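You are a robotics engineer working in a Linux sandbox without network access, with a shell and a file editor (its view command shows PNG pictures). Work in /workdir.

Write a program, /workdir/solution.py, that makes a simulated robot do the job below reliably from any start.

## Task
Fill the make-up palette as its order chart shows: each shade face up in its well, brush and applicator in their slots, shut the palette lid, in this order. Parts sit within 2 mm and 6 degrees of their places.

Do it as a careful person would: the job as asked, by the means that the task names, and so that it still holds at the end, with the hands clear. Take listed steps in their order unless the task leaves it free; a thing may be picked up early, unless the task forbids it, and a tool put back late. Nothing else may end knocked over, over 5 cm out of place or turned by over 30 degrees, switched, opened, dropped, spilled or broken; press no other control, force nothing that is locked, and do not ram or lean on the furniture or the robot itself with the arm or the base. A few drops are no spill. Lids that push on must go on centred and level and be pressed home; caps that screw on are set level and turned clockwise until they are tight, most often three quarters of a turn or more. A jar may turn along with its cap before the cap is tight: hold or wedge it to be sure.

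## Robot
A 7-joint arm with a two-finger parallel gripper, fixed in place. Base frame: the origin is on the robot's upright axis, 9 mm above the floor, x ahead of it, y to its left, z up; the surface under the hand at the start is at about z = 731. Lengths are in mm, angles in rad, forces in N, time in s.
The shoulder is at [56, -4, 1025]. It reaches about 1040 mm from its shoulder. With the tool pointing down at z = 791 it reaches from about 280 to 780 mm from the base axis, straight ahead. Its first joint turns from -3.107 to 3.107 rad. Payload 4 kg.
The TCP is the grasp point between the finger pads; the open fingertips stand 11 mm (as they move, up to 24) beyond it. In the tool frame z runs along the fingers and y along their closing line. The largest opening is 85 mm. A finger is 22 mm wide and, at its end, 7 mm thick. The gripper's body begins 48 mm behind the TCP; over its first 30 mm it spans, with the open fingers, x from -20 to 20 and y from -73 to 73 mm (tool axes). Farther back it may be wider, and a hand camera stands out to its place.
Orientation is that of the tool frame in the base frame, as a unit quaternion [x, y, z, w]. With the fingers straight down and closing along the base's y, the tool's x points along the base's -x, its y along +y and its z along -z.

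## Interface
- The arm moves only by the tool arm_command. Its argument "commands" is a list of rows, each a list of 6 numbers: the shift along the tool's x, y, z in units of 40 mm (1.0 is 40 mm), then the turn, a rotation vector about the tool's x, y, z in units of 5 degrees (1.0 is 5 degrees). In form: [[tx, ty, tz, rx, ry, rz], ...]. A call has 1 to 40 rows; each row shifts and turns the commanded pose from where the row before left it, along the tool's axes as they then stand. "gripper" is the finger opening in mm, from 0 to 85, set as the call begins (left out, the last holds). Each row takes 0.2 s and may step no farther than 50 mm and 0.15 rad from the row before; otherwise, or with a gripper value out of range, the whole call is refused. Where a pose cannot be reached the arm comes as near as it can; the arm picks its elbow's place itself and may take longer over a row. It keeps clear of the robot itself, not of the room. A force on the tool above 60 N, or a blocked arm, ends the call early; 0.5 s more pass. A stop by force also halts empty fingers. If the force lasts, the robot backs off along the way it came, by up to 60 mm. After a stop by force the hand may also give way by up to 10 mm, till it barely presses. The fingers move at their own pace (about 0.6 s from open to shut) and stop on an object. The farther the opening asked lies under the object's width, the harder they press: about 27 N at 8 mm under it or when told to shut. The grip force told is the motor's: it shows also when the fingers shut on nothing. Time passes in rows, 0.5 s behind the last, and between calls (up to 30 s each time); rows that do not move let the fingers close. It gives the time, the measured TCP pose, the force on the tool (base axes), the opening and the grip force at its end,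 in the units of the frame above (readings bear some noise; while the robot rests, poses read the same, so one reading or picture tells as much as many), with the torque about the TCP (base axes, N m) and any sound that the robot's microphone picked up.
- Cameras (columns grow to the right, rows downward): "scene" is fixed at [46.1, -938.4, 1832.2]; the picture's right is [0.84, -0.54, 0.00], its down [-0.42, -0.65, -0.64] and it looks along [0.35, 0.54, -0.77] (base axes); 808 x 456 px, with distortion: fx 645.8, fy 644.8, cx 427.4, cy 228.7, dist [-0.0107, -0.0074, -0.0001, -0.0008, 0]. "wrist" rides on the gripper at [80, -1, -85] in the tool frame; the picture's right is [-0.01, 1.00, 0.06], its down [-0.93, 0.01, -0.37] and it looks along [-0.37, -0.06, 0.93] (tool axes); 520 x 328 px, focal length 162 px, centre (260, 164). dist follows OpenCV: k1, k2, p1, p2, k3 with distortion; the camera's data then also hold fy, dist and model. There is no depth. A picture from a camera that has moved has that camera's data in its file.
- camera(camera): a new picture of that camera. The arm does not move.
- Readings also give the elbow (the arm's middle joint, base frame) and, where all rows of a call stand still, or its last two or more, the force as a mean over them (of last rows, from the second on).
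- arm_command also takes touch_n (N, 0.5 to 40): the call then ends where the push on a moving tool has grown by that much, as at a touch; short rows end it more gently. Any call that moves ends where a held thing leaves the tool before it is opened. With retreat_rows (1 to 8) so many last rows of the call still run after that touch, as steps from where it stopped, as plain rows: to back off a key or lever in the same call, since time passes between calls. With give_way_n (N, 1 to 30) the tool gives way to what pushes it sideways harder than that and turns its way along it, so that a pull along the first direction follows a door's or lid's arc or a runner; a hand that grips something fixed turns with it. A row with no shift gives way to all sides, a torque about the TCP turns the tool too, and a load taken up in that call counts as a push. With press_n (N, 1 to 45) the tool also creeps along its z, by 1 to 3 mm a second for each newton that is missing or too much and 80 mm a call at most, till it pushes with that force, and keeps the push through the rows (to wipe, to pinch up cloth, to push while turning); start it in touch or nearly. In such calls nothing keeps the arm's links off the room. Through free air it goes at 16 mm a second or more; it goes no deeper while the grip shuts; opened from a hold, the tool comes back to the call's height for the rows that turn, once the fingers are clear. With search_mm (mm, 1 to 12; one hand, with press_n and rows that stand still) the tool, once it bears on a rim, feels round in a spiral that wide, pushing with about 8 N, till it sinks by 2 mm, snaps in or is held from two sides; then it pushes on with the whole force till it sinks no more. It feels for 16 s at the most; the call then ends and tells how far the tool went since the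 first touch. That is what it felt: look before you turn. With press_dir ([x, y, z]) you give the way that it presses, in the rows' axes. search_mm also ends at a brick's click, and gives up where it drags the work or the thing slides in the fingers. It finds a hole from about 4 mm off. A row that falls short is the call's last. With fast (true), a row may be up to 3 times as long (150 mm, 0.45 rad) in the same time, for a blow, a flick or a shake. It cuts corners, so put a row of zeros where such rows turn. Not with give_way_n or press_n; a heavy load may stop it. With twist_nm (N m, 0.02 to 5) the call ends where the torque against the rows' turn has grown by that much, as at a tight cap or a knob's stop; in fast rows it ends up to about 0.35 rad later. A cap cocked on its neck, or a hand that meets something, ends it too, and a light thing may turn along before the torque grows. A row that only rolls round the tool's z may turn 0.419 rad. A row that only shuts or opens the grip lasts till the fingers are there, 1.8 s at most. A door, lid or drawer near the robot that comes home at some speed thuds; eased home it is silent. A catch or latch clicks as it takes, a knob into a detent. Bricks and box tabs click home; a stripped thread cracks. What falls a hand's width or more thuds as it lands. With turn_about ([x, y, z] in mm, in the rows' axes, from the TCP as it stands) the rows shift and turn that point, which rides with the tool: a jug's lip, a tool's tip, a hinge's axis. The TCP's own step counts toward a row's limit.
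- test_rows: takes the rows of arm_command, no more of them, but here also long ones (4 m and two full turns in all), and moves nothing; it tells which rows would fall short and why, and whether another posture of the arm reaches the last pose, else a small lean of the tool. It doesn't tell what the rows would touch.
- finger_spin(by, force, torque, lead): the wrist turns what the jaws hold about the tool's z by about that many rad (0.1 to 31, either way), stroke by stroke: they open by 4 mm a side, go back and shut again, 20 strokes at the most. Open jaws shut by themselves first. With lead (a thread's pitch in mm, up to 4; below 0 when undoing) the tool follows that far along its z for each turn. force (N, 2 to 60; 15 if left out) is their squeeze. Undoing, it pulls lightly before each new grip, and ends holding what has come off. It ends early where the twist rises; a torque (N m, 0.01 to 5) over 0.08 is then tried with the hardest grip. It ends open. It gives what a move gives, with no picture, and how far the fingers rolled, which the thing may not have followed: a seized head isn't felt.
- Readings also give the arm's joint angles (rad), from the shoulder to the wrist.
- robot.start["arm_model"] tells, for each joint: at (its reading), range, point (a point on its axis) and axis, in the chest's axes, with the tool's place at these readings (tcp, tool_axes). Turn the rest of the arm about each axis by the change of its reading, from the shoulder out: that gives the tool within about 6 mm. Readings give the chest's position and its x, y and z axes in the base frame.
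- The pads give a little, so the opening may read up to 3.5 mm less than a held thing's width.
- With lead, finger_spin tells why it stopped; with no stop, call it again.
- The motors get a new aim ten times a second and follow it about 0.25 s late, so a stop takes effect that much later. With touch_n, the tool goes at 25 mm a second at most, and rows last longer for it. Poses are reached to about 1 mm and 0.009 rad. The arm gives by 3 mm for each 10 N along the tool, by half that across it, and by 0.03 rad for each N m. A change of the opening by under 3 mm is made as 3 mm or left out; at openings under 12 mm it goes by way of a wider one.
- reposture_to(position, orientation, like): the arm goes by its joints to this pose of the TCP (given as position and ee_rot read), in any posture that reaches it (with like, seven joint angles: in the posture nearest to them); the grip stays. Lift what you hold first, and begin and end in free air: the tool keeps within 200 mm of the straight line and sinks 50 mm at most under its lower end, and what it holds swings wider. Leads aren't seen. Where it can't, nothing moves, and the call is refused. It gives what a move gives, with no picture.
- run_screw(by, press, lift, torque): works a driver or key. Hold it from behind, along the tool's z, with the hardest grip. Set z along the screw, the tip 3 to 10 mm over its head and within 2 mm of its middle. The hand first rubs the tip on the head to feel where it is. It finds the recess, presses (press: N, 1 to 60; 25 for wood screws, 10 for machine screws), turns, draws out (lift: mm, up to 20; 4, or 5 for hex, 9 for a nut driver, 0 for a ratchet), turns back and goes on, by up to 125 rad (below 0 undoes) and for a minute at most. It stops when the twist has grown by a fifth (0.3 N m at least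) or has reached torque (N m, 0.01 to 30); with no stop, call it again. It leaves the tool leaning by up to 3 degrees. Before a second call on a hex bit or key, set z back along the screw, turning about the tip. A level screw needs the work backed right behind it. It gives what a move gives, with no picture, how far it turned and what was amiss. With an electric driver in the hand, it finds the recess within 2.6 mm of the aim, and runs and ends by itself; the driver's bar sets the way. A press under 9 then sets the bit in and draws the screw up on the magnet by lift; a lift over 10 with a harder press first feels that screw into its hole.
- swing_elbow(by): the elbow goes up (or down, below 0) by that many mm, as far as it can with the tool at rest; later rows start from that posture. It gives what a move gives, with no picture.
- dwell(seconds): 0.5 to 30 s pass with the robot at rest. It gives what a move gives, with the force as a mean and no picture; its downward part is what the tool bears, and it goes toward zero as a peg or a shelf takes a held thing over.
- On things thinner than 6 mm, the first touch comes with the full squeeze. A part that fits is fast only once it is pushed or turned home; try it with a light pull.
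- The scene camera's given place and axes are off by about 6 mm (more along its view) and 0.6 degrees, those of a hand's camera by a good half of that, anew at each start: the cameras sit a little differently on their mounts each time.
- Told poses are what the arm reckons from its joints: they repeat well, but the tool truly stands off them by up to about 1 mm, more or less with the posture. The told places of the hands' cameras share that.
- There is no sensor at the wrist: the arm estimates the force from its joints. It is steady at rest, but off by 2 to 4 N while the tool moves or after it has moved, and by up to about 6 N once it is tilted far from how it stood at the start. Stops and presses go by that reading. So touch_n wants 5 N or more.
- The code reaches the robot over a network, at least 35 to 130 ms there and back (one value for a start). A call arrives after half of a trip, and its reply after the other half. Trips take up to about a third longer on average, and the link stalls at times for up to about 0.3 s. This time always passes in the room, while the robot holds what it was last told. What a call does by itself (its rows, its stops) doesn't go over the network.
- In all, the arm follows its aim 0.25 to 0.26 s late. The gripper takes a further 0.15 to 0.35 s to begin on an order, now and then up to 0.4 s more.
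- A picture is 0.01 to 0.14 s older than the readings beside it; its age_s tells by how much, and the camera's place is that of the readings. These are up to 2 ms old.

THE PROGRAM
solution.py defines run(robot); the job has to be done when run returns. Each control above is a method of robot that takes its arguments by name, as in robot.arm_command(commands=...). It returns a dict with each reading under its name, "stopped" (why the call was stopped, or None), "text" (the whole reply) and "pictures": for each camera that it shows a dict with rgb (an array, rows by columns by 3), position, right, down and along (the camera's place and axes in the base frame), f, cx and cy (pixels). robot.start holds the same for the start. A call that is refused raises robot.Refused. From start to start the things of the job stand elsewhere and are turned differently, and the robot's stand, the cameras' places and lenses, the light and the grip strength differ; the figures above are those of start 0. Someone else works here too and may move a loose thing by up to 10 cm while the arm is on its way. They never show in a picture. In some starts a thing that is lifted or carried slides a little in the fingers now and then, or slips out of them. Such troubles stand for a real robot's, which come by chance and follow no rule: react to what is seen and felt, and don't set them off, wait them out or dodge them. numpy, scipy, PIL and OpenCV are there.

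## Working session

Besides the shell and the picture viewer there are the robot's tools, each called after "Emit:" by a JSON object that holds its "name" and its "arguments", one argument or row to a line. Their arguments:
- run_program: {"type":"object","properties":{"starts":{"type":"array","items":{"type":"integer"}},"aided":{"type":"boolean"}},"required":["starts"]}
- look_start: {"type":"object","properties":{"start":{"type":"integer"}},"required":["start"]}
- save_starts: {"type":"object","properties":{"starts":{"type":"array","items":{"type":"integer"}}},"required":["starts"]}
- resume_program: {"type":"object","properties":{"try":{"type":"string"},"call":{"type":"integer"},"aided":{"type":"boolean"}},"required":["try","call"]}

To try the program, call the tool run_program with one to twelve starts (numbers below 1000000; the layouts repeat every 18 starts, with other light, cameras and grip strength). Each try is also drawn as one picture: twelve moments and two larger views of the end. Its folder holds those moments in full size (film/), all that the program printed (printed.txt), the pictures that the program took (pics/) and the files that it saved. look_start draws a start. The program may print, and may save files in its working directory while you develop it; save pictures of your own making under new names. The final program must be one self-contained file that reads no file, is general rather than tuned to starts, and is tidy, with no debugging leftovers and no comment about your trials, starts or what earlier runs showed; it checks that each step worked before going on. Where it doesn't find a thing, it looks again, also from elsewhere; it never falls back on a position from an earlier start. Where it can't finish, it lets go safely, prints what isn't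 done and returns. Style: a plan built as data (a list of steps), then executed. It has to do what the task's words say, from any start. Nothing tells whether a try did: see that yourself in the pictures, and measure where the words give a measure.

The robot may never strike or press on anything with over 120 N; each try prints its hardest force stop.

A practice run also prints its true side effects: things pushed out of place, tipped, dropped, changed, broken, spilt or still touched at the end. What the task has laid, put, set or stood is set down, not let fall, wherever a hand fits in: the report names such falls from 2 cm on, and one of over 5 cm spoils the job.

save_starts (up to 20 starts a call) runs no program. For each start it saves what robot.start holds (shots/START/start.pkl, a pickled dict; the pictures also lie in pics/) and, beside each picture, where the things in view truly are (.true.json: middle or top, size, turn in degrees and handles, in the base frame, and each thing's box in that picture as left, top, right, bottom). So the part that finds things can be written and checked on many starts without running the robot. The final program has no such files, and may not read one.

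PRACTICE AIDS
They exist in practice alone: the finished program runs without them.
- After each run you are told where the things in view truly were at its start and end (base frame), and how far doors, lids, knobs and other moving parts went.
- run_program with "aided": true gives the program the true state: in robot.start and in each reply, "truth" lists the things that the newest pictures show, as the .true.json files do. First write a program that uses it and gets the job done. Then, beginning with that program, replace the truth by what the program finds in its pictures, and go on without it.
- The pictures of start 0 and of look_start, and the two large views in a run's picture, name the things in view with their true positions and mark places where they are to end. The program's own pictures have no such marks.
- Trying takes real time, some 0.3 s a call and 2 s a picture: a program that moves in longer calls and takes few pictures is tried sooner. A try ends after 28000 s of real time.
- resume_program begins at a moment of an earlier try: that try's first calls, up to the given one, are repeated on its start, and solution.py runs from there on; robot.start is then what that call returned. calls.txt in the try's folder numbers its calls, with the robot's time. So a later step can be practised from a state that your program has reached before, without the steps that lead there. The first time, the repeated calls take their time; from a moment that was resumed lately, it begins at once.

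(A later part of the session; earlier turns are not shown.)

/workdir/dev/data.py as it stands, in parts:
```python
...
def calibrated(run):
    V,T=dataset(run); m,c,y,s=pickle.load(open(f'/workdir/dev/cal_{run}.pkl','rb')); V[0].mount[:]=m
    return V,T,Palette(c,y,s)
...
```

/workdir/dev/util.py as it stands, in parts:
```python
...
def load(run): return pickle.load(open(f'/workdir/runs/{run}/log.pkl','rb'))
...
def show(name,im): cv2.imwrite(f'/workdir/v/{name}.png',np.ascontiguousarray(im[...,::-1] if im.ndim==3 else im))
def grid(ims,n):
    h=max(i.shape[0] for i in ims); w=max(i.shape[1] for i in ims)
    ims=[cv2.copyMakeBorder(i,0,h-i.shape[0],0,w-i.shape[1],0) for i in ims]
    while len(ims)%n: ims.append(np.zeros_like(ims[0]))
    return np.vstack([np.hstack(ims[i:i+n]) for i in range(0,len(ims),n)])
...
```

View /workdir/v/a.png

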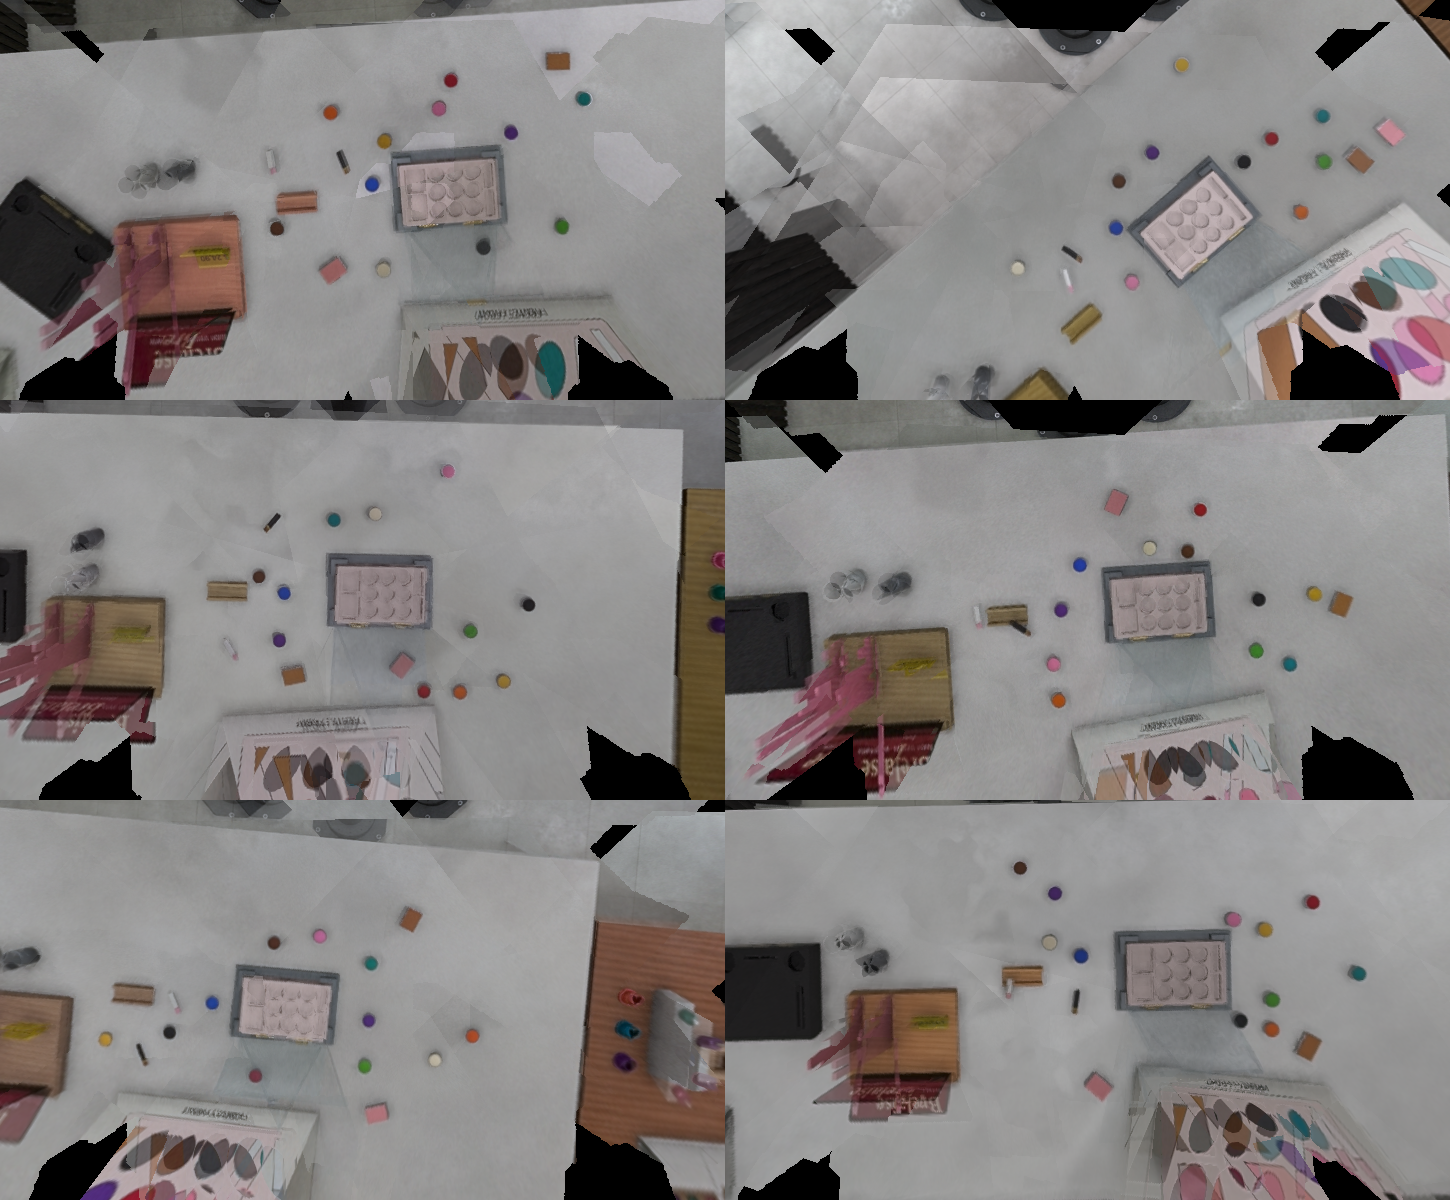

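```bash
cd /workdir; ls; ls dev runs; cat dev/p0_head.py
```

```text
dev
pics
runs
shots
solution.py
start0
v
dev:
base.py
cal_008_start13.pkl
cal_008_start17.pkl
cal_008_start2.pkl
cal_008_start4.pkl
cal_008_start7.pkl
cal_009_start10.pkl
cal_009_start11.pkl
cal_009_start12.pkl
cal_009_start8.pkl
cal_009_start9.pkl
data.py
p0_head.py
p1_view.py
t1.py
util.py

runs:
002_start1
004_start0
005_start0
006_start0
007_start0
008_start12
008_start13
008_start17
008_start2
008_start4
008_start7
009_start10
009_start11
009_start12
009_start14
009_start8
009_start9
"""Fill a make-up palette as its order chart shows, then shut its lid.

The hand camera surveys the table, is calibrated on the palette and reads the chart. The order
becomes a list of steps, and each step checks its own outcome. Lengths are in mm, angles in rad.
A pose is [x, y, z, yaw, tilt, roll]; with all angles zero the fingers point down and the camera
is on the robot's side of the hand.
"""
import heapq
import itertools
from dataclasses import dataclass, field, replace

import cv2
import numpy as np
from scipy import ndimage
from scipy.optimize import least_squares
from scipy.spatial.transform import Rotation

DEG = np.pi / 180
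UP = np.array([0.0, 0.0, 1.0])
FINGERS_DOWN = np.diag([-1.0, 1.0, -1.0])

# The product's proportions at scale 1; its real scale is measured. In the palette's own axes the
# first runs from the front edge to the hinge, the second to the left.
CASE_HALF = (60.0, 95.0)
CASE_TOP = 15.0
HINGE = 61.5
LID_LENGTH, LID_THICKNESS = 122.0, 8.0
WELL_DEPTH, WELL_PLAY = 4.6, 0.6
PART_SIZE = {"round": (28.0, 28.0, 8.0), "oblong": (46.0, 34.0, 8.0), "tool": (48.0, 10.0, 6.0)}
WELLS = ([("oblong", a, -63.5) for a in (27.0, -27.0)]
         + [("round", a, b) for b in (47.0, -23.0, 12.0) for a in (35.0, 0.0, -35.0)]
         + [("tool", a, 77.3) for a in (27.0, -27.0)])


class Trouble(Exception):
    """A step did not work out."""


# ------------------------------------------------------------------------------------ geometry

def wrap(angle, period=2 * np.pi):
    return (angle + period / 2) % period - period / 2


def heading(yaw):
    return np.array([np.cos(yaw), np.sin(yaw), 0.0])


def turned(points, yaw):
    """Points turned about the upright axis."""
    c, s = np.cos(yaw), np.sin(yaw)
    return np.asarray(points, float) @ np.array([[c, s, 0], [-s, c, 0], [0, 0, 1]])


def at_height(point, z):
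    return np.array([point[0], point[1], z], float)


def pose(point, yaw=0.0, tilt=0.0, roll=0.0):
    return np.array([point[0], point[1], point[2], yaw, tilt, roll], float)


def shifted(p, shift):
    return np.r_[p[:3] + shift, p[3:]]


def tool_axes(p):
    """The tool's axes, as columns, for one pose or many."""
    angles = np.asarray(p)[..., 3:] * [1, -1, 1]
    return Rotation.from_euler("ZYX", angles).as_matrix() @ FINGERS_DOWN


def circle_outline(radius, count=32):
    """Points and outward normals of a level circle."""
    normals = np.array([heading(a) for a in np.arange(count) * 2 * np.pi / count])
    return radius * normals, normals


def box_outline(half_length, half_width, corner=2.0, spacing=2.5):
    """Points and outward normals of a level rectangle, without its corners."""
    points, normals = [], []
    for side in range(4):
        out, half = (half_length, half_width) if side % 2 == 0 else (half_width, half_length)
        normal, along = heading(side * np.pi / 2), heading((side + 1) * np.pi / 2)
        count = max(3, int(2 * (half - corner) / spacing) + 1)
        for t in np.linspace(corner - half, half - corner, count):
            points.append(out * normal + t * along)
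            normals.append(normal)
    return np.array(points), np.array(normals)


def part_outline(kind, grow=0.0):
    length, width, _ = PART_SIZE[kind]
    if kind == "round":
        return circle_outline(width / 2 + grow)
    return box_outline(length / 2 + grow, width / 2 + grow)


def disc(radius):
    size = 2 * int(round(radius)) + 1
    return cv2.getStructuringElement(cv2.MORPH_ELLIPSE, (size, size))


class Grid:
    """A level raster in the base frame: rows along x, columns along y."""

    def __init__(self, low, high, cell):
        self.low, self.cell = np.array(low[:2], float), cell
        xs, ys = (np.arange(low[i], high[i], cell) for i in (0, 1))
        self.xy = np.stack(np.meshgrid(xs, ys, indexing="ij"), -1)
        self.shape = self.xy.shape[:2]

    def points(self, z):
        return np.dstack([self.xy, np.full(self.shape, z)])

    def index(self, points):
        ij = np.rint((points[..., :2] - self.low) / self.cell).astype(int)
        return np.clip(ij[..., 0], 0, self.shape[0] - 1), np.clip(ij[..., 1], 0, self.shape[1] - 1)


# ---------------------------------------------------------------------------------------- hand

def fingertip(opening):
    """How far the fingertips stand beyond the TCP."""
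    return float(np.interp(opening, [0, 12, 30, 45, 60, 72, 85],
                           [23.8, 23.9, 23.2, 21.3, 18.5, 15.4, 10.8]))


def hand_boxes(opening):
    """The hand as boxes (low corner, high corner) in the tool frame, from the fingers back."""
    tip, gap = fingertip(opening), opening / 2
    finger = [(11, 7, tip - 19, tip), (11, 13, tip - 38, tip - 19),
              (14, 22, tip - 46, tip - 36), (20, 31, tip - 68, tip - 43)]
    boxes = []
    for half, thick, back, front in finger:
        boxes.append(((-half, gap, back), (half, gap + thick, front)))
        boxes.append(((-half, -gap - thick, back), (half, -gap, front)))
    knuckle = max(64.0, gap + 31)
    return boxes + [((-20, -knuckle, -95), (20, knuckle, -50)),
                    ((-38, -38, -140), (38, 38, -80)),
                    ((-58, -20, -130), (-38, 20, -78)),
                    ((62, -20, -120), (105, 20, -73)),
                    ((38, -48, -170), (82, 48, -120)),
                    ((-42, -42, -300), (42, 42, -140))]


def hand_rays(opening):
    """Boxes of the hand that can hide something from its camera."""
    return hand_boxes(opening)[:10]
```

```bash
cd /workdir; cat dev/p1_view.py; cat dev/data.py dev/util.py dev/t1.py
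```

```text
# -------------------------------------------------------------------------------------- vision

class View:
    """A picture of the hand camera. `mount` is the camera's calibration, shared by all views:
    a shift and a turn in the camera's axes, and the relative error of its focal length."""

    def __init__(self, picture, tool, opening, mount):
        self.rgb = np.asarray(picture["rgb"], np.float32)
        self.told_place = np.array(picture["position"], float)
        self.told_axes = np.array([picture[k] for k in ("right", "down", "along")], float).T
        self.focal = picture["f"]
        self.centre = np.array([picture["cx"], picture["cy"]]) - 0.5
        self.tool, self.opening, self.mount = tool, opening, mount
        self.lab = None

    def camera(self, mount=None):
        mount = self.mount if mount is None else mount
        return (self.told_place + self.told_axes @ mount[:3],
                self.told_axes @ Rotation.from_rotvec(mount[3:6]).as_matrix(),
                self.focal * (1 + mount[6]))

    @property
    def place(self):
        return self.camera()[0]

    def project(self, points, mount=None):
        place, axes, focal = self.camera(mount)
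        local = (points - place) @ axes
        return self.centre + focal * local[..., :2] / np.maximum(local[..., 2:], 1e-2)

    def rays(self, pixels):
        _, axes, focal = self.camera()
        flat = (np.asarray(pixels, float) - self.centre) / focal
        return flat @ axes[:, :2].T + axes[:, 2]

    def on_level(self, pixels, z):
        rays = self.rays(pixels)
        return self.place + rays * (z - self.place[2]) / np.minimum(rays[..., 2:], -1e-3)

    def open_pixels(self, margin=1.5):
        """Pixels that the hand does not cover."""
        mask = np.ones(self.rgb.shape[:2], np.uint8)
        axes = tool_axes(self.tool)
        for low, high in hand_rays(self.opening):
            limits = zip(np.subtract(low, margin), np.add(high, margin))
            corners = np.array(list(itertools.product(*limits))) @ axes.T + self.tool[:3]
            pixels = np.clip(self.project(corners), -4000, 4000)
            cv2.fillConvexPoly(mask, cv2.convexHull(np.rint(pixels).astype(np.int32)), 0)
        mask[[0, -1]] = 0
        mask[:, [0, -1]] = 0
        return mask

    def balance(self, table_z):
        """Set `lab`: colours as they would be on a neutral table of standard brightness."""
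        rows, columns = np.indices(self.rgb.shape[:2])
        spots = self.on_level(np.dstack([columns, rows]), table_z)
        near = np.linalg.norm(spots[..., :2] - self.place[:2], axis=-1) < 450
        span = np.linalg.norm(spots[..., :2], axis=-1)
        usable = near & (span > 300) & (span < 900) & (self.open_pixels(5) > 0)
        colours = cv2.blur(self.rgb, (5, 5))[usable][::3] + 1
        colours = colours[colours.sum(1) > 0.7 * np.percentile(colours.sum(1), 70)]
        tint = np.log(colours[:, [0, 2]] / colours[:, [1]])
        middle = np.median(tint[tint[:, 0] <= np.percentile(tint[:, 0], 50)], axis=0)
        for _ in range(3):
            distance = np.linalg.norm(tint - middle, axis=1)
            plain = distance <= max(0.035, np.percentile(distance, 10))
            middle = tint[plain].mean(0)
        white = np.median(colours[plain], axis=0)
        self.lab = cv2.cvtColor(np.clip(self.rgb * (0.6 / white), 0, 1), cv2.COLOR_RGB2Lab)


def sample(image, pixels):
    pixels = np.clip(np.asarray(pixels, np.float32), -9, 9999)
    flat = pixels if pixels.ndim == 3 else pixels.reshape(1, -1, 2)
    values = cv2.remap(image, flat[..., 0], flat[..., 1], cv2.INTER_LINEAR)
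    return values.reshape(pixels.shape[:-1] + image.shape[2:])


def find_edges(view, image, points, normals, span, least, margin=1.5):
    """Look along each outline normal, `span` pixels each way, for the steepest rise of `image`.
    Gives the indices of the points that have one, its pixels and the normals in the picture."""
    pixels = view.project(points)
    along = view.project(points + 0.3 * np.cross(UP, normals)) - pixels
    across = along[:, ::-1] * [1, -1]
    across /= np.maximum(np.linalg.norm(across, axis=1, keepdims=True), 1e-9)
    across *= np.sign(np.sum(across * (view.project(points + 0.3 * normals) - pixels), 1))[:, None]
    steps = np.arange(-span - 1.5, span + 1.51, 0.25)
    lines = pixels[:, None] + steps[:, None] * across[:, None]
    seen = sample(view.open_pixels(margin).astype(np.float32), lines).min(1) > 0.99
    slope = 4 * ndimage.gaussian_filter1d(sample(image, lines), 2.2, axis=1, order=1)[:, 5:-5]
    best = slope.argmax(1)
    found = np.flatnonzero(seen & (best > 0) & (best < slope.shape[1] - 1) & (slope.max(1) > least))
    before, peak, after = (slope[found, best[found] + k] for k in (-1, 0, 1))
    offset = steps[5 + best[found]] + 0.125 * (before - after) / (before - 2 * peak + after - 1e-9)
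    return found, pixels[found] + offset[:, None] * across[found], across[found]


def mosaic(views, grid, z):
    """The colours that most views show on a level."""
    layers = []
    for view in views:
        pixels = view.project(grid.points(z))
        seen = sample(view.open_pixels(6), pixels) > 0
        layers.append(np.ma.array(sample(view.lab, pixels), mask=np.dstack([~seen] * 3)))
    return np.ma.median(np.ma.stack(layers), axis=0).filled(0).astype(np.float32)


# ------------------------------------------------------------------------------------- palette

@dataclass
class Palette:
    centre: np.ndarray      # middle of the case's top face
    yaw: float              # direction from the front edge to the hinge
    scale: float

    def point(self, local):
        return self.centre + self.scale * turned(local, self.yaw)

    def local(self, points):
        return turned(points - self.centre, -self.yaw) / self.scale

    def well(self, index):
        return self.point([*WELLS[index][1:], 0.0])

    def on_lid(self, angle, out, side=0.0, over=0.0):
        """The point `out` from the hinge and `over` the lid's inner side, with the lid at `angle`."""
        c, s = np.cos(angle), np.sin(angle)
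        return self.point(np.stack(np.broadcast_arrays(
            HINGE - out * c + over * s, side, out * s + over * c), -1))


def spot_palette(views, table_z):
    """Rough place of the palette: a pink plate in a dark frame. Gives it with a score up to 2."""
    grid = Grid((250, -650), (950, 650), 4.0)
    lab = mosaic(views, grid, table_z + CASE_TOP)
    dark = np.clip((56 - lab[..., 0]) / 10, 0, 1) * (lab[..., 0] > 20) * (lab[..., 1] < 4)
    pink = np.clip(lab[..., 1] / 5, 0, 1) * (lab[..., 1] < 20) * (lab[..., 2] < 14)
    offsets = Grid((-160, -160), (161, 161), grid.cell).points(0.0)
    best = (-np.inf, None)
    for yaw, scale in itertools.product(np.arange(-90, 90, 3) * DEG, (0.92, 1.0, 1.08)):
        beyond = (np.abs(turned(offsets, -yaw)[..., :2]) / scale - CASE_HALF).max(-1)
        inside, frame, around = (((beyond > a) & (beyond <= b)).astype(np.float32)
                                 for a, b in ((-99, 0), (2, 12), (20, 32)))
        inside, frame, around = (m / m.sum() for m in (inside, frame, around))
        score = (cv2.filter2D(pink.astype(np.float32), -1, inside - frame)
                 + cv2.filter2D(dark.astype(np.float32), -1, frame - around))
        spot = np.unravel_index(score.argmax(), score.shape)
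        if score[spot] > best[0]:
            centre = at_height(grid.xy[spot], table_z + CASE_TOP)
            facing = yaw if heading(yaw) @ centre > 0 else wrap(yaw + np.pi)
            best = (score[spot], Palette(centre, facing, scale))
    return best[1], best[0]


def palette_edges(view, palette, empty, span, margin=1.5):
    """Edges of the case and of its empty wells: their points in the palette, pixels and normals."""
    light = np.log(view.lab[..., 0] + 10)
    points, normals = box_outline(*CASE_HALF, corner=8.0, spacing=3.0)
    far = np.sum((palette.local(view.place) - points) * normals, 1) < 0
    outlines = [(points[far], normals[far], -light - 0.02 * view.lab[..., 1], 0.04)]
    if len(empty):
        rims = [part_outline(WELLS[i][0], WELL_PLAY) for i in empty]
        outlines.append((np.vstack([p + [*WELLS[i][1:], 0] for i, (p, _) in zip(empty, rims)]),
                         np.vstack([n for _, n in rims]), light, 0.02))
    edges = []
    for points, normals, image, least in outlines:
        found, pixels, across = find_edges(view, image, palette.point(points),
                                           turned(normals, palette.yaw), span, least, margin)
        edges.append((points[found], pixels, across))
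    return [np.vstack(column) for column in zip(*edges)]


def fit_palette(views, palette, empty, spans, free):
    """Fit the first `free` of: x, y, yaw, height, scale and the camera's mount, to the edges.
    Gives the palette, the share of the edges that agree with it, and their number."""
    mount = views[0].mount
    state = np.r_[palette.centre[:2], palette.yaw, palette.centre[2], palette.scale, mount]
    doubt = np.array([30, 30, 0.3, 20, 0.1, 5, 5, 8, 0.01, 0.01, 0.01, 0.01])[:free]
    prior = np.r_[state[:5], np.zeros(7)][:free]

    def unpack(values):
        full = np.r_[values, state[free:]]
        return Palette(full[[0, 1, 3]], full[2], full[4]), full[5:]

    def misses(values, edges):
        guess, guess_mount = unpack(values)
        return np.concatenate(
            [np.sum((view.project(guess.point(local), guess_mount) - pixels) * across, 1)
             for view, (local, pixels, across) in zip(views, edges)]
            + [0.3 * (values - prior) / doubt])

    for span in spans:
        edges = [palette_edges(view, palette, empty, span, 1.5 if span < 3 else 5) for view in views]
        fit = least_squares(misses, state[:free], x_scale=doubt, loss="cauchy",
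                            f_scale=0.2 * span, args=(edges,))
        state[:free] = fit.x
        palette, mount[:] = unpack(fit.x)
    agree = np.abs(fit.fun[:-free]) < 0.7
    return palette, agree.sum() / max(len(agree), 1), agree.sum()
import glob,sys,time
from util import *
for f in sorted(glob.glob('/workdir/dev/p[0-9]*.py')): exec(compile(open(f).read(),f,'exec'))
np.set_printoptions(precision=2,suppress=True,linewidth=200)
SETS=['008_start2','008_start4','008_start7','008_start13','008_start17','009_start12','009_start8','009_start9','009_start10','009_start11']
def topose(d):
    e=Rotation.from_matrix(Rotation.from_quat(d['ee_rot']).as_matrix()@FINGERS_DOWN).as_euler('ZYX')*[1,-1,1]
    return np.r_[d['position'],e]
def dataset(run):
    L=load(run); mount=np.zeros(7)
    V=[View(d['pictures']['wrist'],topose(d.get('at',d)),d.get('at',d)['width'],mount) for d in L]
    T={t['name']:t for d in L for t in d['truth']}
    for v in V: v.balance(740)
    return V,T
def calibrated(run):
    V,T=dataset(run); m,c,y,s=pickle.load(open(f'/workdir/dev/cal_{run}.pkl','rb')); V[0].mount[:]=m
    return V,T,Palette(c,y,s)
def torgb(lab): return (cv2.cvtColor(np.float32(lab),cv2.COLOR_Lab2RGB)*255).astype(np.uint8)
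import numpy as np, cv2, pickle, json
def load(run): return pickle.load(open(f'/workdir/runs/{run}/log.pkl','rb'))
def proj(c,P):
    d=P-c['position']; z=d@c['along']
    return np.stack([c['cx']+c['f']*(d@c['right'])/z, c['cy']+c.get('fy',c['f'])*(d@c['down'])/z],-1)
def ortho(c,o,ex,ey,w,h,res):
    u,v=np.meshgrid((np.arange(w)-w/2)*res,(np.arange(h)-h/2)*res)
    P=np.asarray(o,float)+u[...,None]*ex+v[...,None]*ey
    m=proj(c,P).astype(np.float32)-0.5
    return cv2.remap(c['rgb'],m[...,0],m[...,1],cv2.INTER_CUBIC)
def show(name,im): cv2.imwrite(f'/workdir/v/{name}.png',np.ascontiguousarray(im[...,::-1] if im.ndim==3 else im))
def grid(ims,n):
    h=max(i.shape[0] for i in ims); w=max(i.shape[1] for i in ims)
    ims=[cv2.copyMakeBorder(i,0,h-i.shape[0],0,w-i.shape[1],0) for i in ims]
    while len(ims)%n: ims.append(np.zeros_like(ims[0]))
    return np.vstack([np.hstack(ims[i:i+n]) for i in range(0,len(ims),n)])
def truth(s):
    T={}
    for c in ('scene','wrist'):
        for t in json.load(open(f'/workdir/shots/{s}/pics/000_{c}.true.json'))['things']: T[t['name']]=t
    return T
from data import *
ims=[]
for run in SETS:
    V,T=dataset(run); t0=time.time()
    P,sc=spot_palette(V[:8],740); c=T['palette case']
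    print(run,'true',c['centre'][:2],c['foot_top_z'][1],c['yaw']+90,round(c['size'][0]/190,3),'spot',P.centre,round(P.yaw/DEG),P.scale,round(float(sc),2))
    P,sh,n=fit_palette(V[8:9],P,range(13),(6,4,2),3)
    for v in V[8:]: pass
    P,sh,n=fit_palette(V[8:],P,range(13),(8,6,4,2.5,1.5,1.5),12)
    print('   cal',P.centre,round(P.yaw/DEG,2),round(P.scale,4),round(sh,2),n,V[0].mount[:3],V[0].mount[3:6]/DEG,round(V[0].mount[6],4),round(time.time()-t0,1))
    pickle.dump((V[0].mount,P.centre,P.yaw,P.scale),open(f'cal_{run}.pkl','wb'))
    ims.append(torgb(mosaic(V[:8],Grid((200,-700),(1000,750),2.),P.centre[2]-7)))
show('a',grid(ims[:6],2))
```

```bash
cd /workdir; cat solution.py; cat dev/base.py | head -120
```

```text
import numpy as np
import cv2
from scipy.spatial.transform import Rotation

UP = np.array([0.0, 0.0, 1.0])
DOWN = np.diag([-1.0, 1.0, -1.0])


def pose(point, yaw=0.0, tilt=0.0, roll=0.0):
    return np.array([point[0], point[1], point[2], yaw, tilt, roll], float)


def axes(p):
    return Rotation.from_euler("ZYX", np.asarray(p)[..., 3:] * [1, -1, 1]).as_matrix() @ DOWN
import pickle
def run(robot):
    log=[robot.start]; k=float(np.sign(robot.start['joint angles'][6]))
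    st={'aim':pose([450,0,1050])}
    d=robot.reposture_to(position=[450,0,1050],orientation=[0,1,0,0],like=[-0.8*k,0.7,-1.6*k,1.55,-2.45*k,-1.6,-0.8*k]); print(d['joint angles'],d['clock'],d['position'],d['stopped'])
    def go(t,**kw):
        a=st['aim']; n=max(1,int(np.ceil(max(np.linalg.norm(t[:3]-a[:3])/45,np.abs(t[3:]-a[3:]).sum()/0.14))))
        P=np.linspace(a,t,n+1); R=axes(P)
        rows=[[*(R[i].T@(P[i+1,:3]-P[i,:3])/40),*(np.degrees(Rotation.from_matrix(R[i].T@R[i+1]).as_rotvec())/5)] for i in range(n)]+[[0]*6]
        d=robot.arm_command(commands=np.array(rows).tolist(),**kw); st['aim']=t; st['d']=d
        if 'out of reach' in d['text'] or d['stopped']: print(d['text'])
        print((np.array(d['position'])-t[:3]).round(1),d['joint angles'])
    def cam(c='wrist'):
        d=robot.camera(camera=c); d['at']=st['d']; log.append(d)
    r=np.radians
    for az,rad,tilt in ((0,420,0),(45,420,0),(42,680,15),(14,680,15),(-14,680,15),(-42,680,15),(-45,420,0)):
        go(pose([rad*np.cos(r(az)),rad*np.sin(r(az)),1010],r(az),r(tilt))); cam()
    T={t['name']:t for d in log for t in d['truth']}
    lid=T['palette lid']; ax=np.array(lid['axis']); n=np.array([ax[1],-ax[0],0]); n/=np.linalg.norm(n); yaw=np.arctan2(n[1],n[0])
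    c=np.array(lid['pivot'])-62*n; u=np.array([n[1],-n[0],0])
    for (du,dv,h,dy,tilt) in ((0,10,200,0,0),(0,-30,110,-70,0),(0,-30,110,70,0),(0,-40,110,0,25),(0,0,70,0,0)):
        go(pose(c+du*u+dv*n+h*UP,yaw+r(dy),r(tilt))); cam()
    pickle.dump(log,open('log.pkl','wb'))
    print(' '*3000)
import numpy as np, cv2, pickle
from scipy.spatial.transform import Rotation as Rot

DOWN = np.diag([-1.0, 1.0, -1.0])
def rz(a): return Rot.from_rotvec([0,0,a]).as_matrix()
def ry(a): return Rot.from_rotvec([0,a,0]).as_matrix()
def rx(a): return Rot.from_rotvec([a,0,0]).as_matrix()

class Arm:
    def __init__(s, robot):
        s.r = robot; s.log=[]; s.take(robot.start); s.cp, s.cR = s.p.copy(), s.R.copy()
    def take(s, d):
        s.last = d; s.p = np.array(d['position'], float); s.R = Rot.from_quat(d['ee_rot']).as_matrix()
        s.w = d['width']; s.F = np.array(d['ft_force'])
        s.log.append(d)
        return d
    def rows(s, poses, step=45., turn=0.14):
        p, R = s.cp, s.cR; out = []
        for q, Q in poses:
            q = np.asarray(q, float)
            rv = Rot.from_matrix(R.T @ Q).as_rotvec()
            n = max(1, int(np.ceil(max(np.linalg.norm(q - p) / step, np.linalg.norm(rv) / turn))))
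            dR = Rot.from_rotvec(rv / n).as_matrix(); d = (q - p) / n
            for i in range(n):
                out.append([*(R.T @ d / 40), *(np.degrees(rv / n) / 5)]); R = R @ dR
            p, R = q, Q
        return [[float(v) for v in r] for r in out], p, R
    def go(s, p, R=None, step=45., still=0, **kw):
        rows, p, R = s.rows([(p, s.cR if R is None else R)], step)
        rows += [[0.]*6]*still
        for i in range(0, len(rows), 40):
            d = s.take(s.r.arm_command(commands=rows[i:i+40], **kw))
        s.cp, s.cR = p, R
        print('go', p.round(1), 'err', (s.p-p).round(2), np.degrees(Rot.from_matrix(R.T@s.R).as_rotvec()).round(2), 'F', s.F, 'w', s.w, d['grasp_force'], 't', d['clock'], (d['stopped'] or '')[:30], 'SHORT' if 'out of reach' in d['text'] else '', [l for l in d['text'].split('\n') if 'sound' in l or 'heard' in l])
        if d['stopped'] or 'out of reach' in d['text']: s.cp, s.cR = s.p.copy(), s.R.copy()
        return d
    def cam(s, c='wrist'):
        d=s.r.camera(camera=c); d['pose']=(s.p.copy(),s.R.copy(),s.w); s.log.append(d); return d
    def save(s):
        pickle.dump(s.log, open('log.pkl','wb'))
    def flip(s):
        q=np.array(s.last['joint angles'])
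        like=q.copy(); like[4]-=np.pi*np.sign(q[4]); like[5]*=-1; like[6]-=np.pi*np.sign(q[6])
        d=s.take(s.r.reposture_to(position=list(s.p),orientation=[0,1,0,0],like=[float(v) for v in like])); print(q,d['joint angles'],d['clock'])
        s.cp,s.cR=s.p.copy(),s.R.copy()
    def settle(s,p,tol=0.2,n=5):
        p=np.array(p,float)
        for i in range(n):
            e=p-s.p
            print('  settle',e.round(2))
            if np.abs(e).max()<=tol: break
            s.cp=s.p.copy(); s.go(p)
```

View /workdir/start0/pics/000_scene.png

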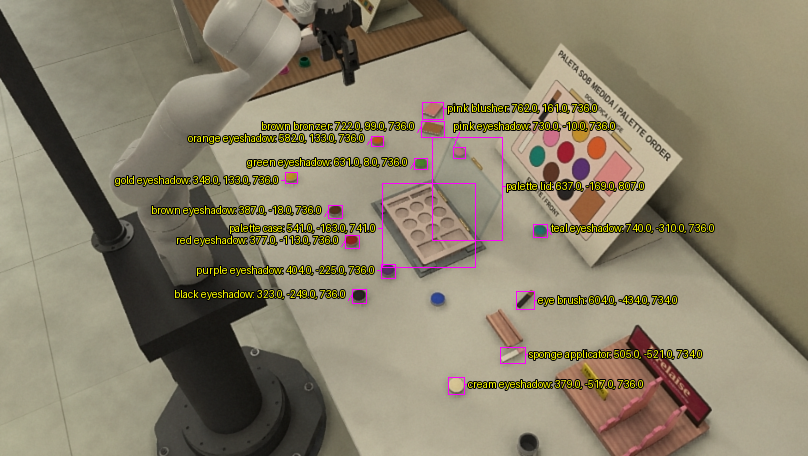

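View /workdir/v/a.png

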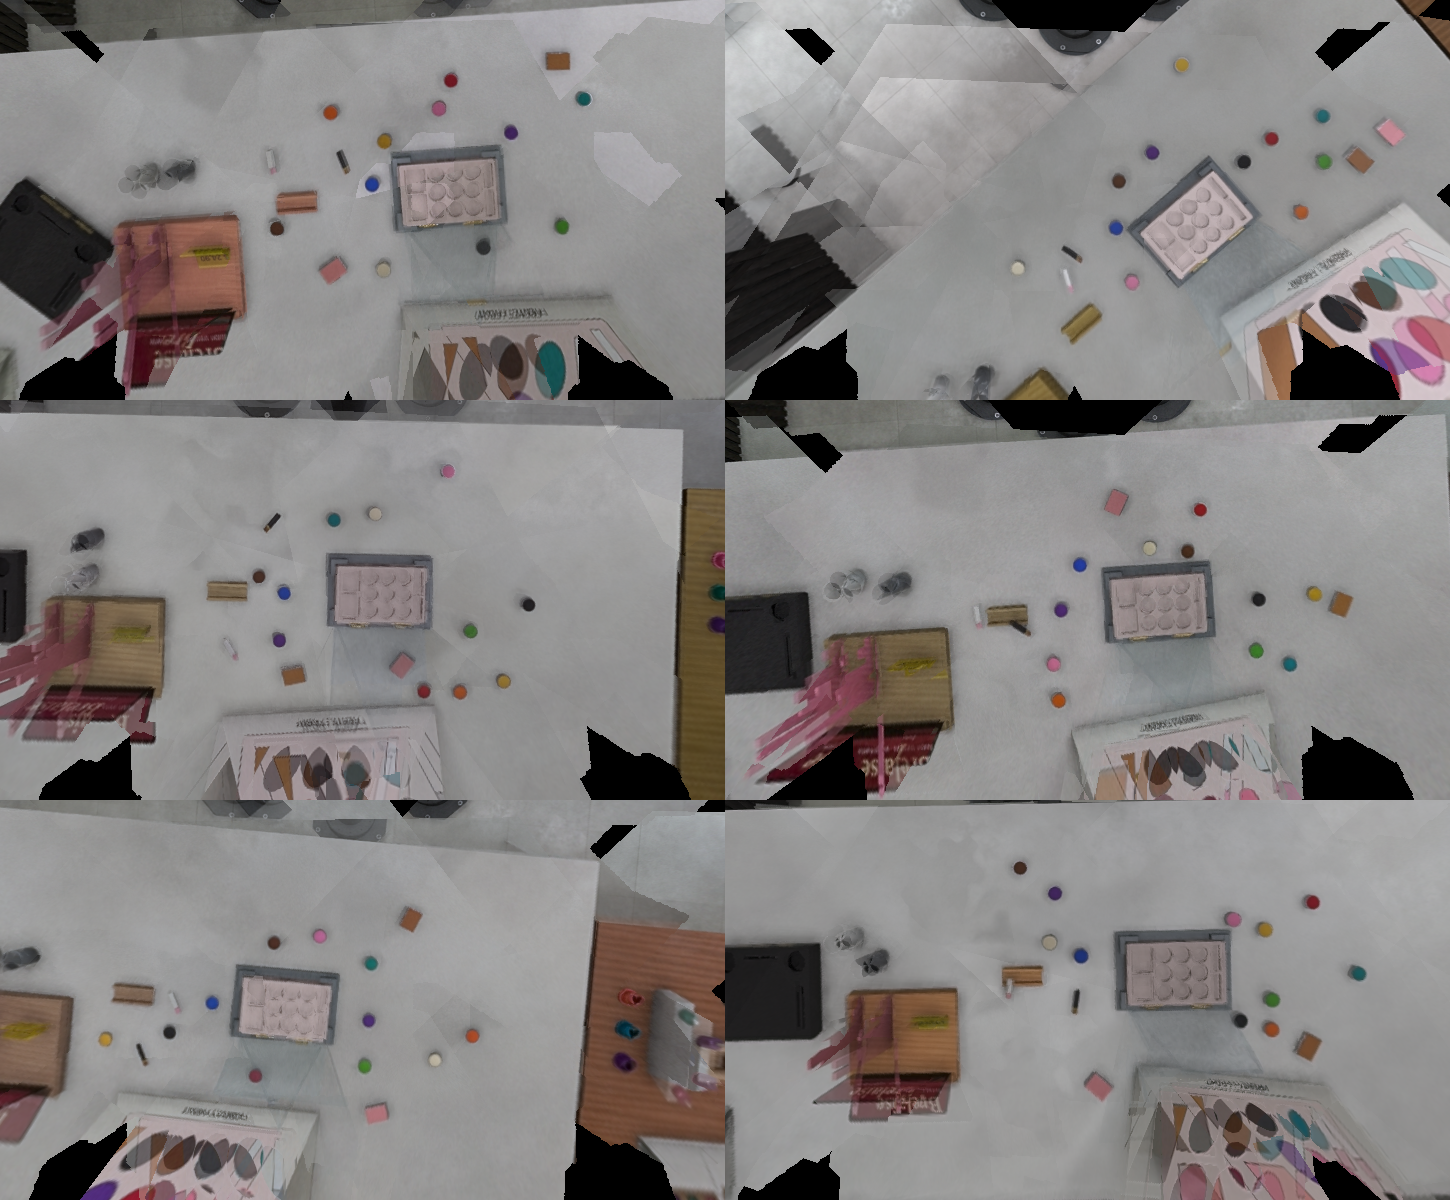

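```bash
cd /workdir; python -c "
import json
d=json.load(open('shots/0/pics/000_scene.true.json'))
for t in d['things']: print({k:v for k,v in t.items() if k not in('box',)})
" | cut -c1-330; nproc
```

```text
{'name': 'cream eyeshadow', 'centre': [379.0, -517.0, 736.0], 'size': [30.0, 30.0, 8.0], 'yaw': 161.0, 'tilt': 0, 'foot_top_z': [731.0, 740.0]}
{'name': 'gold eyeshadow', 'centre': [348.0, 133.0, 736.0], 'size': [30.0, 30.0, 8.0], 'yaw': -135.0, 'tilt': 0, 'foot_top_z': [731.0, 740.0]}
{'name': 'orange eyeshadow', 'centre': [582.0, 133.0, 736.0], 'size': [30.0, 30.0, 8.0], 'yaw': -139.0, 'tilt': 0, 'foot_top_z': [731.0, 740.0]}
{'name': 'pink eyeshadow', 'centre': [730.0, -10.0, 736.0], 'size': [30.0, 30.0, 8.0], 'yaw': 176.0, 'tilt': 0, 'foot_top_z': [731.0, 740.0]}
{'name': 'red eyeshadow', 'centre': [377.0, -113.0, 736.0], 'size': [30.0, 30.0, 8.0], 'yaw': 16.0, 'tilt': 0, 'foot_top_z': [731.0, 740.0]}
{'name': 'purple eyeshadow', 'centre': [404.0, -225.0, 736.0], 'size': [30.0, 30.0, 8.0], 'yaw': -78.0, 'tilt': 0, 'foot_top_z': [731.0, 740.0]}
{'name': 'teal eyeshadow', 'centre': [740.0, -310.0, 736.0], 'size': [30.0, 30.0, 8.0], 'yaw': -3.0, 'tilt': 0, 'foot_top_z': [731.0, 740.0]}
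{'name': 'brown eyeshadow', 'centre': [387.0, -18.0, 736.0], 'size': [30.0, 30.0, 8.0], 'yaw': 45.0, 'tilt': 0, 'foot_top_z': [731.0, 740.0]}
{'name': 'black eyeshadow', 'centre': [323.0, -249.0, 736.0], 'size': [30.0, 30.0, 8.0], 'yaw': -61.0, 'tilt': 0, 'foot_top_z': [731.0, 740.0]}
{'name': 'pink blusher', 'centre': [762.0, 161.0, 736.0], 'size': [36.0, 49.0, 8.0], 'yaw': 119.0, 'tilt': 0, 'foot_top_z': [731.0, 740.0]}
{'name': 'brown bronzer', 'centre': [722.0, 99.0, 736.0], 'size': [36.0, 49.0, 8.0], 'yaw': 39.0, 'tilt': 0, 'foot_top_z': [731.0, 740.0]}
{'name': 'eye brush', 'centre': [604.0, -434.0, 734.0], 'size': [11.0, 51.0, 6.0], 'yaw': -75.0, 'tilt': 0, 'foot_top_z': [731.0, 738.0]}
{'name': 'sponge applicator', 'centre': [505.0, -521.0, 734.0], 'size': [11.0, 51.0, 6.0], 'yaw': 87.0, 'tilt': 180, 'foot_top_z': [731.0, 738.0]}
{'name': 'palette lid', 'centre': [637.0, -169.0, 807.0], 'handles': [[660.0, -170.0, 868.0]], 'moves': 'turns', 'axis': [0.06, 1.0, 0.0], 'pivot': [606.0, -167.0, 747.0], 'now': 111.2, 'shut_open': [0.0, 125.0]}
{'name': 'green eyeshadow', 'centre': [631.0, 8.0, 736.0], 'size': [30.0, 30.0, 8.0], 'yaw': -74.0, 'tilt': 0, 'foot_top_z': [731.0, 740.0]}
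{'name': 'palette case', 'centre': [541.0, -163.0, 741.0], 'size': [201.0, 127.0, 12.0], 'yaw': -94.0, 'tilt': 0, 'foot_top_z': [736.0, 747.0]}
2
```

```bash
cd /workdir/dev; cat > t2.py <<'E'
from data import *
V,T,P=calibrated('008_start7')
show('a',grid([v.rgb.astype(np.uint8) for v in V[1:13]],3))
L=load('008_start7'); 
for j in L[0]['arm_model']['joints'] if 'joints' in L[0]['arm_model'] else []: print(j)
print({k:v for k,v in L[0]['arm_model'].items() if k!='joints'}); print(L[0]['chest position'], L[0].keys())
print([ (k,t.get('centre'),t.get('size')) for k,t in T.items() if 'eyeshadow' not in k])
E
python t2.py
```

```text
{'at': [-0.40073, 0.42062, 0.34156, 1.47847, -0.14347, 1.26955, -2.38237], 'range': [[-3.05433, 3.05433], [-2.19911, 2.19911], [-3.05433, 3.05433], [0.03491, 2.53073], [-3.05433, 3.05433], [-2.04204, 2.04204], [-3.05433, 3.05433]], 'point': [[60.0, 0.0, -128.4], [57.9, -4.9, 0.0], [134.5, -44.3, 192.0], [217.7, -73.1, 383.2], [366.4, -205.0, 320.0], [439.9, -274.3, 288.3], [439.7, -274.0, 120.9]], 'axis': [[0.0, 0.0, 1.0], [0.3901, 0.9208, 0.0], [-0.376, 0.1593, -0.9128], [0.6491, 0.7483, -0.1367], [-0.6932, 0.6558, 0.299], [0.6872, 0.7265, -0.0003], [0.002, -0.0015, 1.0]], 'slides': [False, False, False, False, False, False, False], 'tcp': [439.4, -273.8, -21.2], 'tool_axes': [[-1.0, -0.0016, 0.002], [-0.0016, 1.0, 0.0015], [-0.002, 0.0015, -1.0]]}
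[0.0, 0.0, 1025.0] dict_keys(['stopped', 'text', 'clock', 'position', 'ee_rot', 'ft_force', 'moment', 'width', 'grasp_force', 'joint angles', 'elbow', 'chest position', 'chest axes', 'truth', 'pictures', 'arm_model'])
[('pink blusher', [730.0, 103.0, 739.0], [32.0, 43.0, 8.0]), ('brown bronzer', [751.0, -114.0, 739.0], [32.0, 43.0, 8.0]), ('eye brush', [447.0, -156.0, 738.0], [9.0, 45.0, 6.0]), ('sponge applicator', [700.0, -240.0, 738.0], [9.0, 45.0, 6.0]), ('palette lid', [674.0, 56.0, 800.0], None), ('grey swab cup', [473.0, -513.0, 756.0], [35.0, 35.0, 42.0]), ('palette case', [584.0, 58.0, 744.0], [179.0, 113.0, 10.0]), ('palette order chart', [919.0, -41.0, 870.0], [427.0, 196.0, 270.0]), ('white swab cup', [546.0, -525.0, 756.0], [35.0, 35.0, 42.0])]
```

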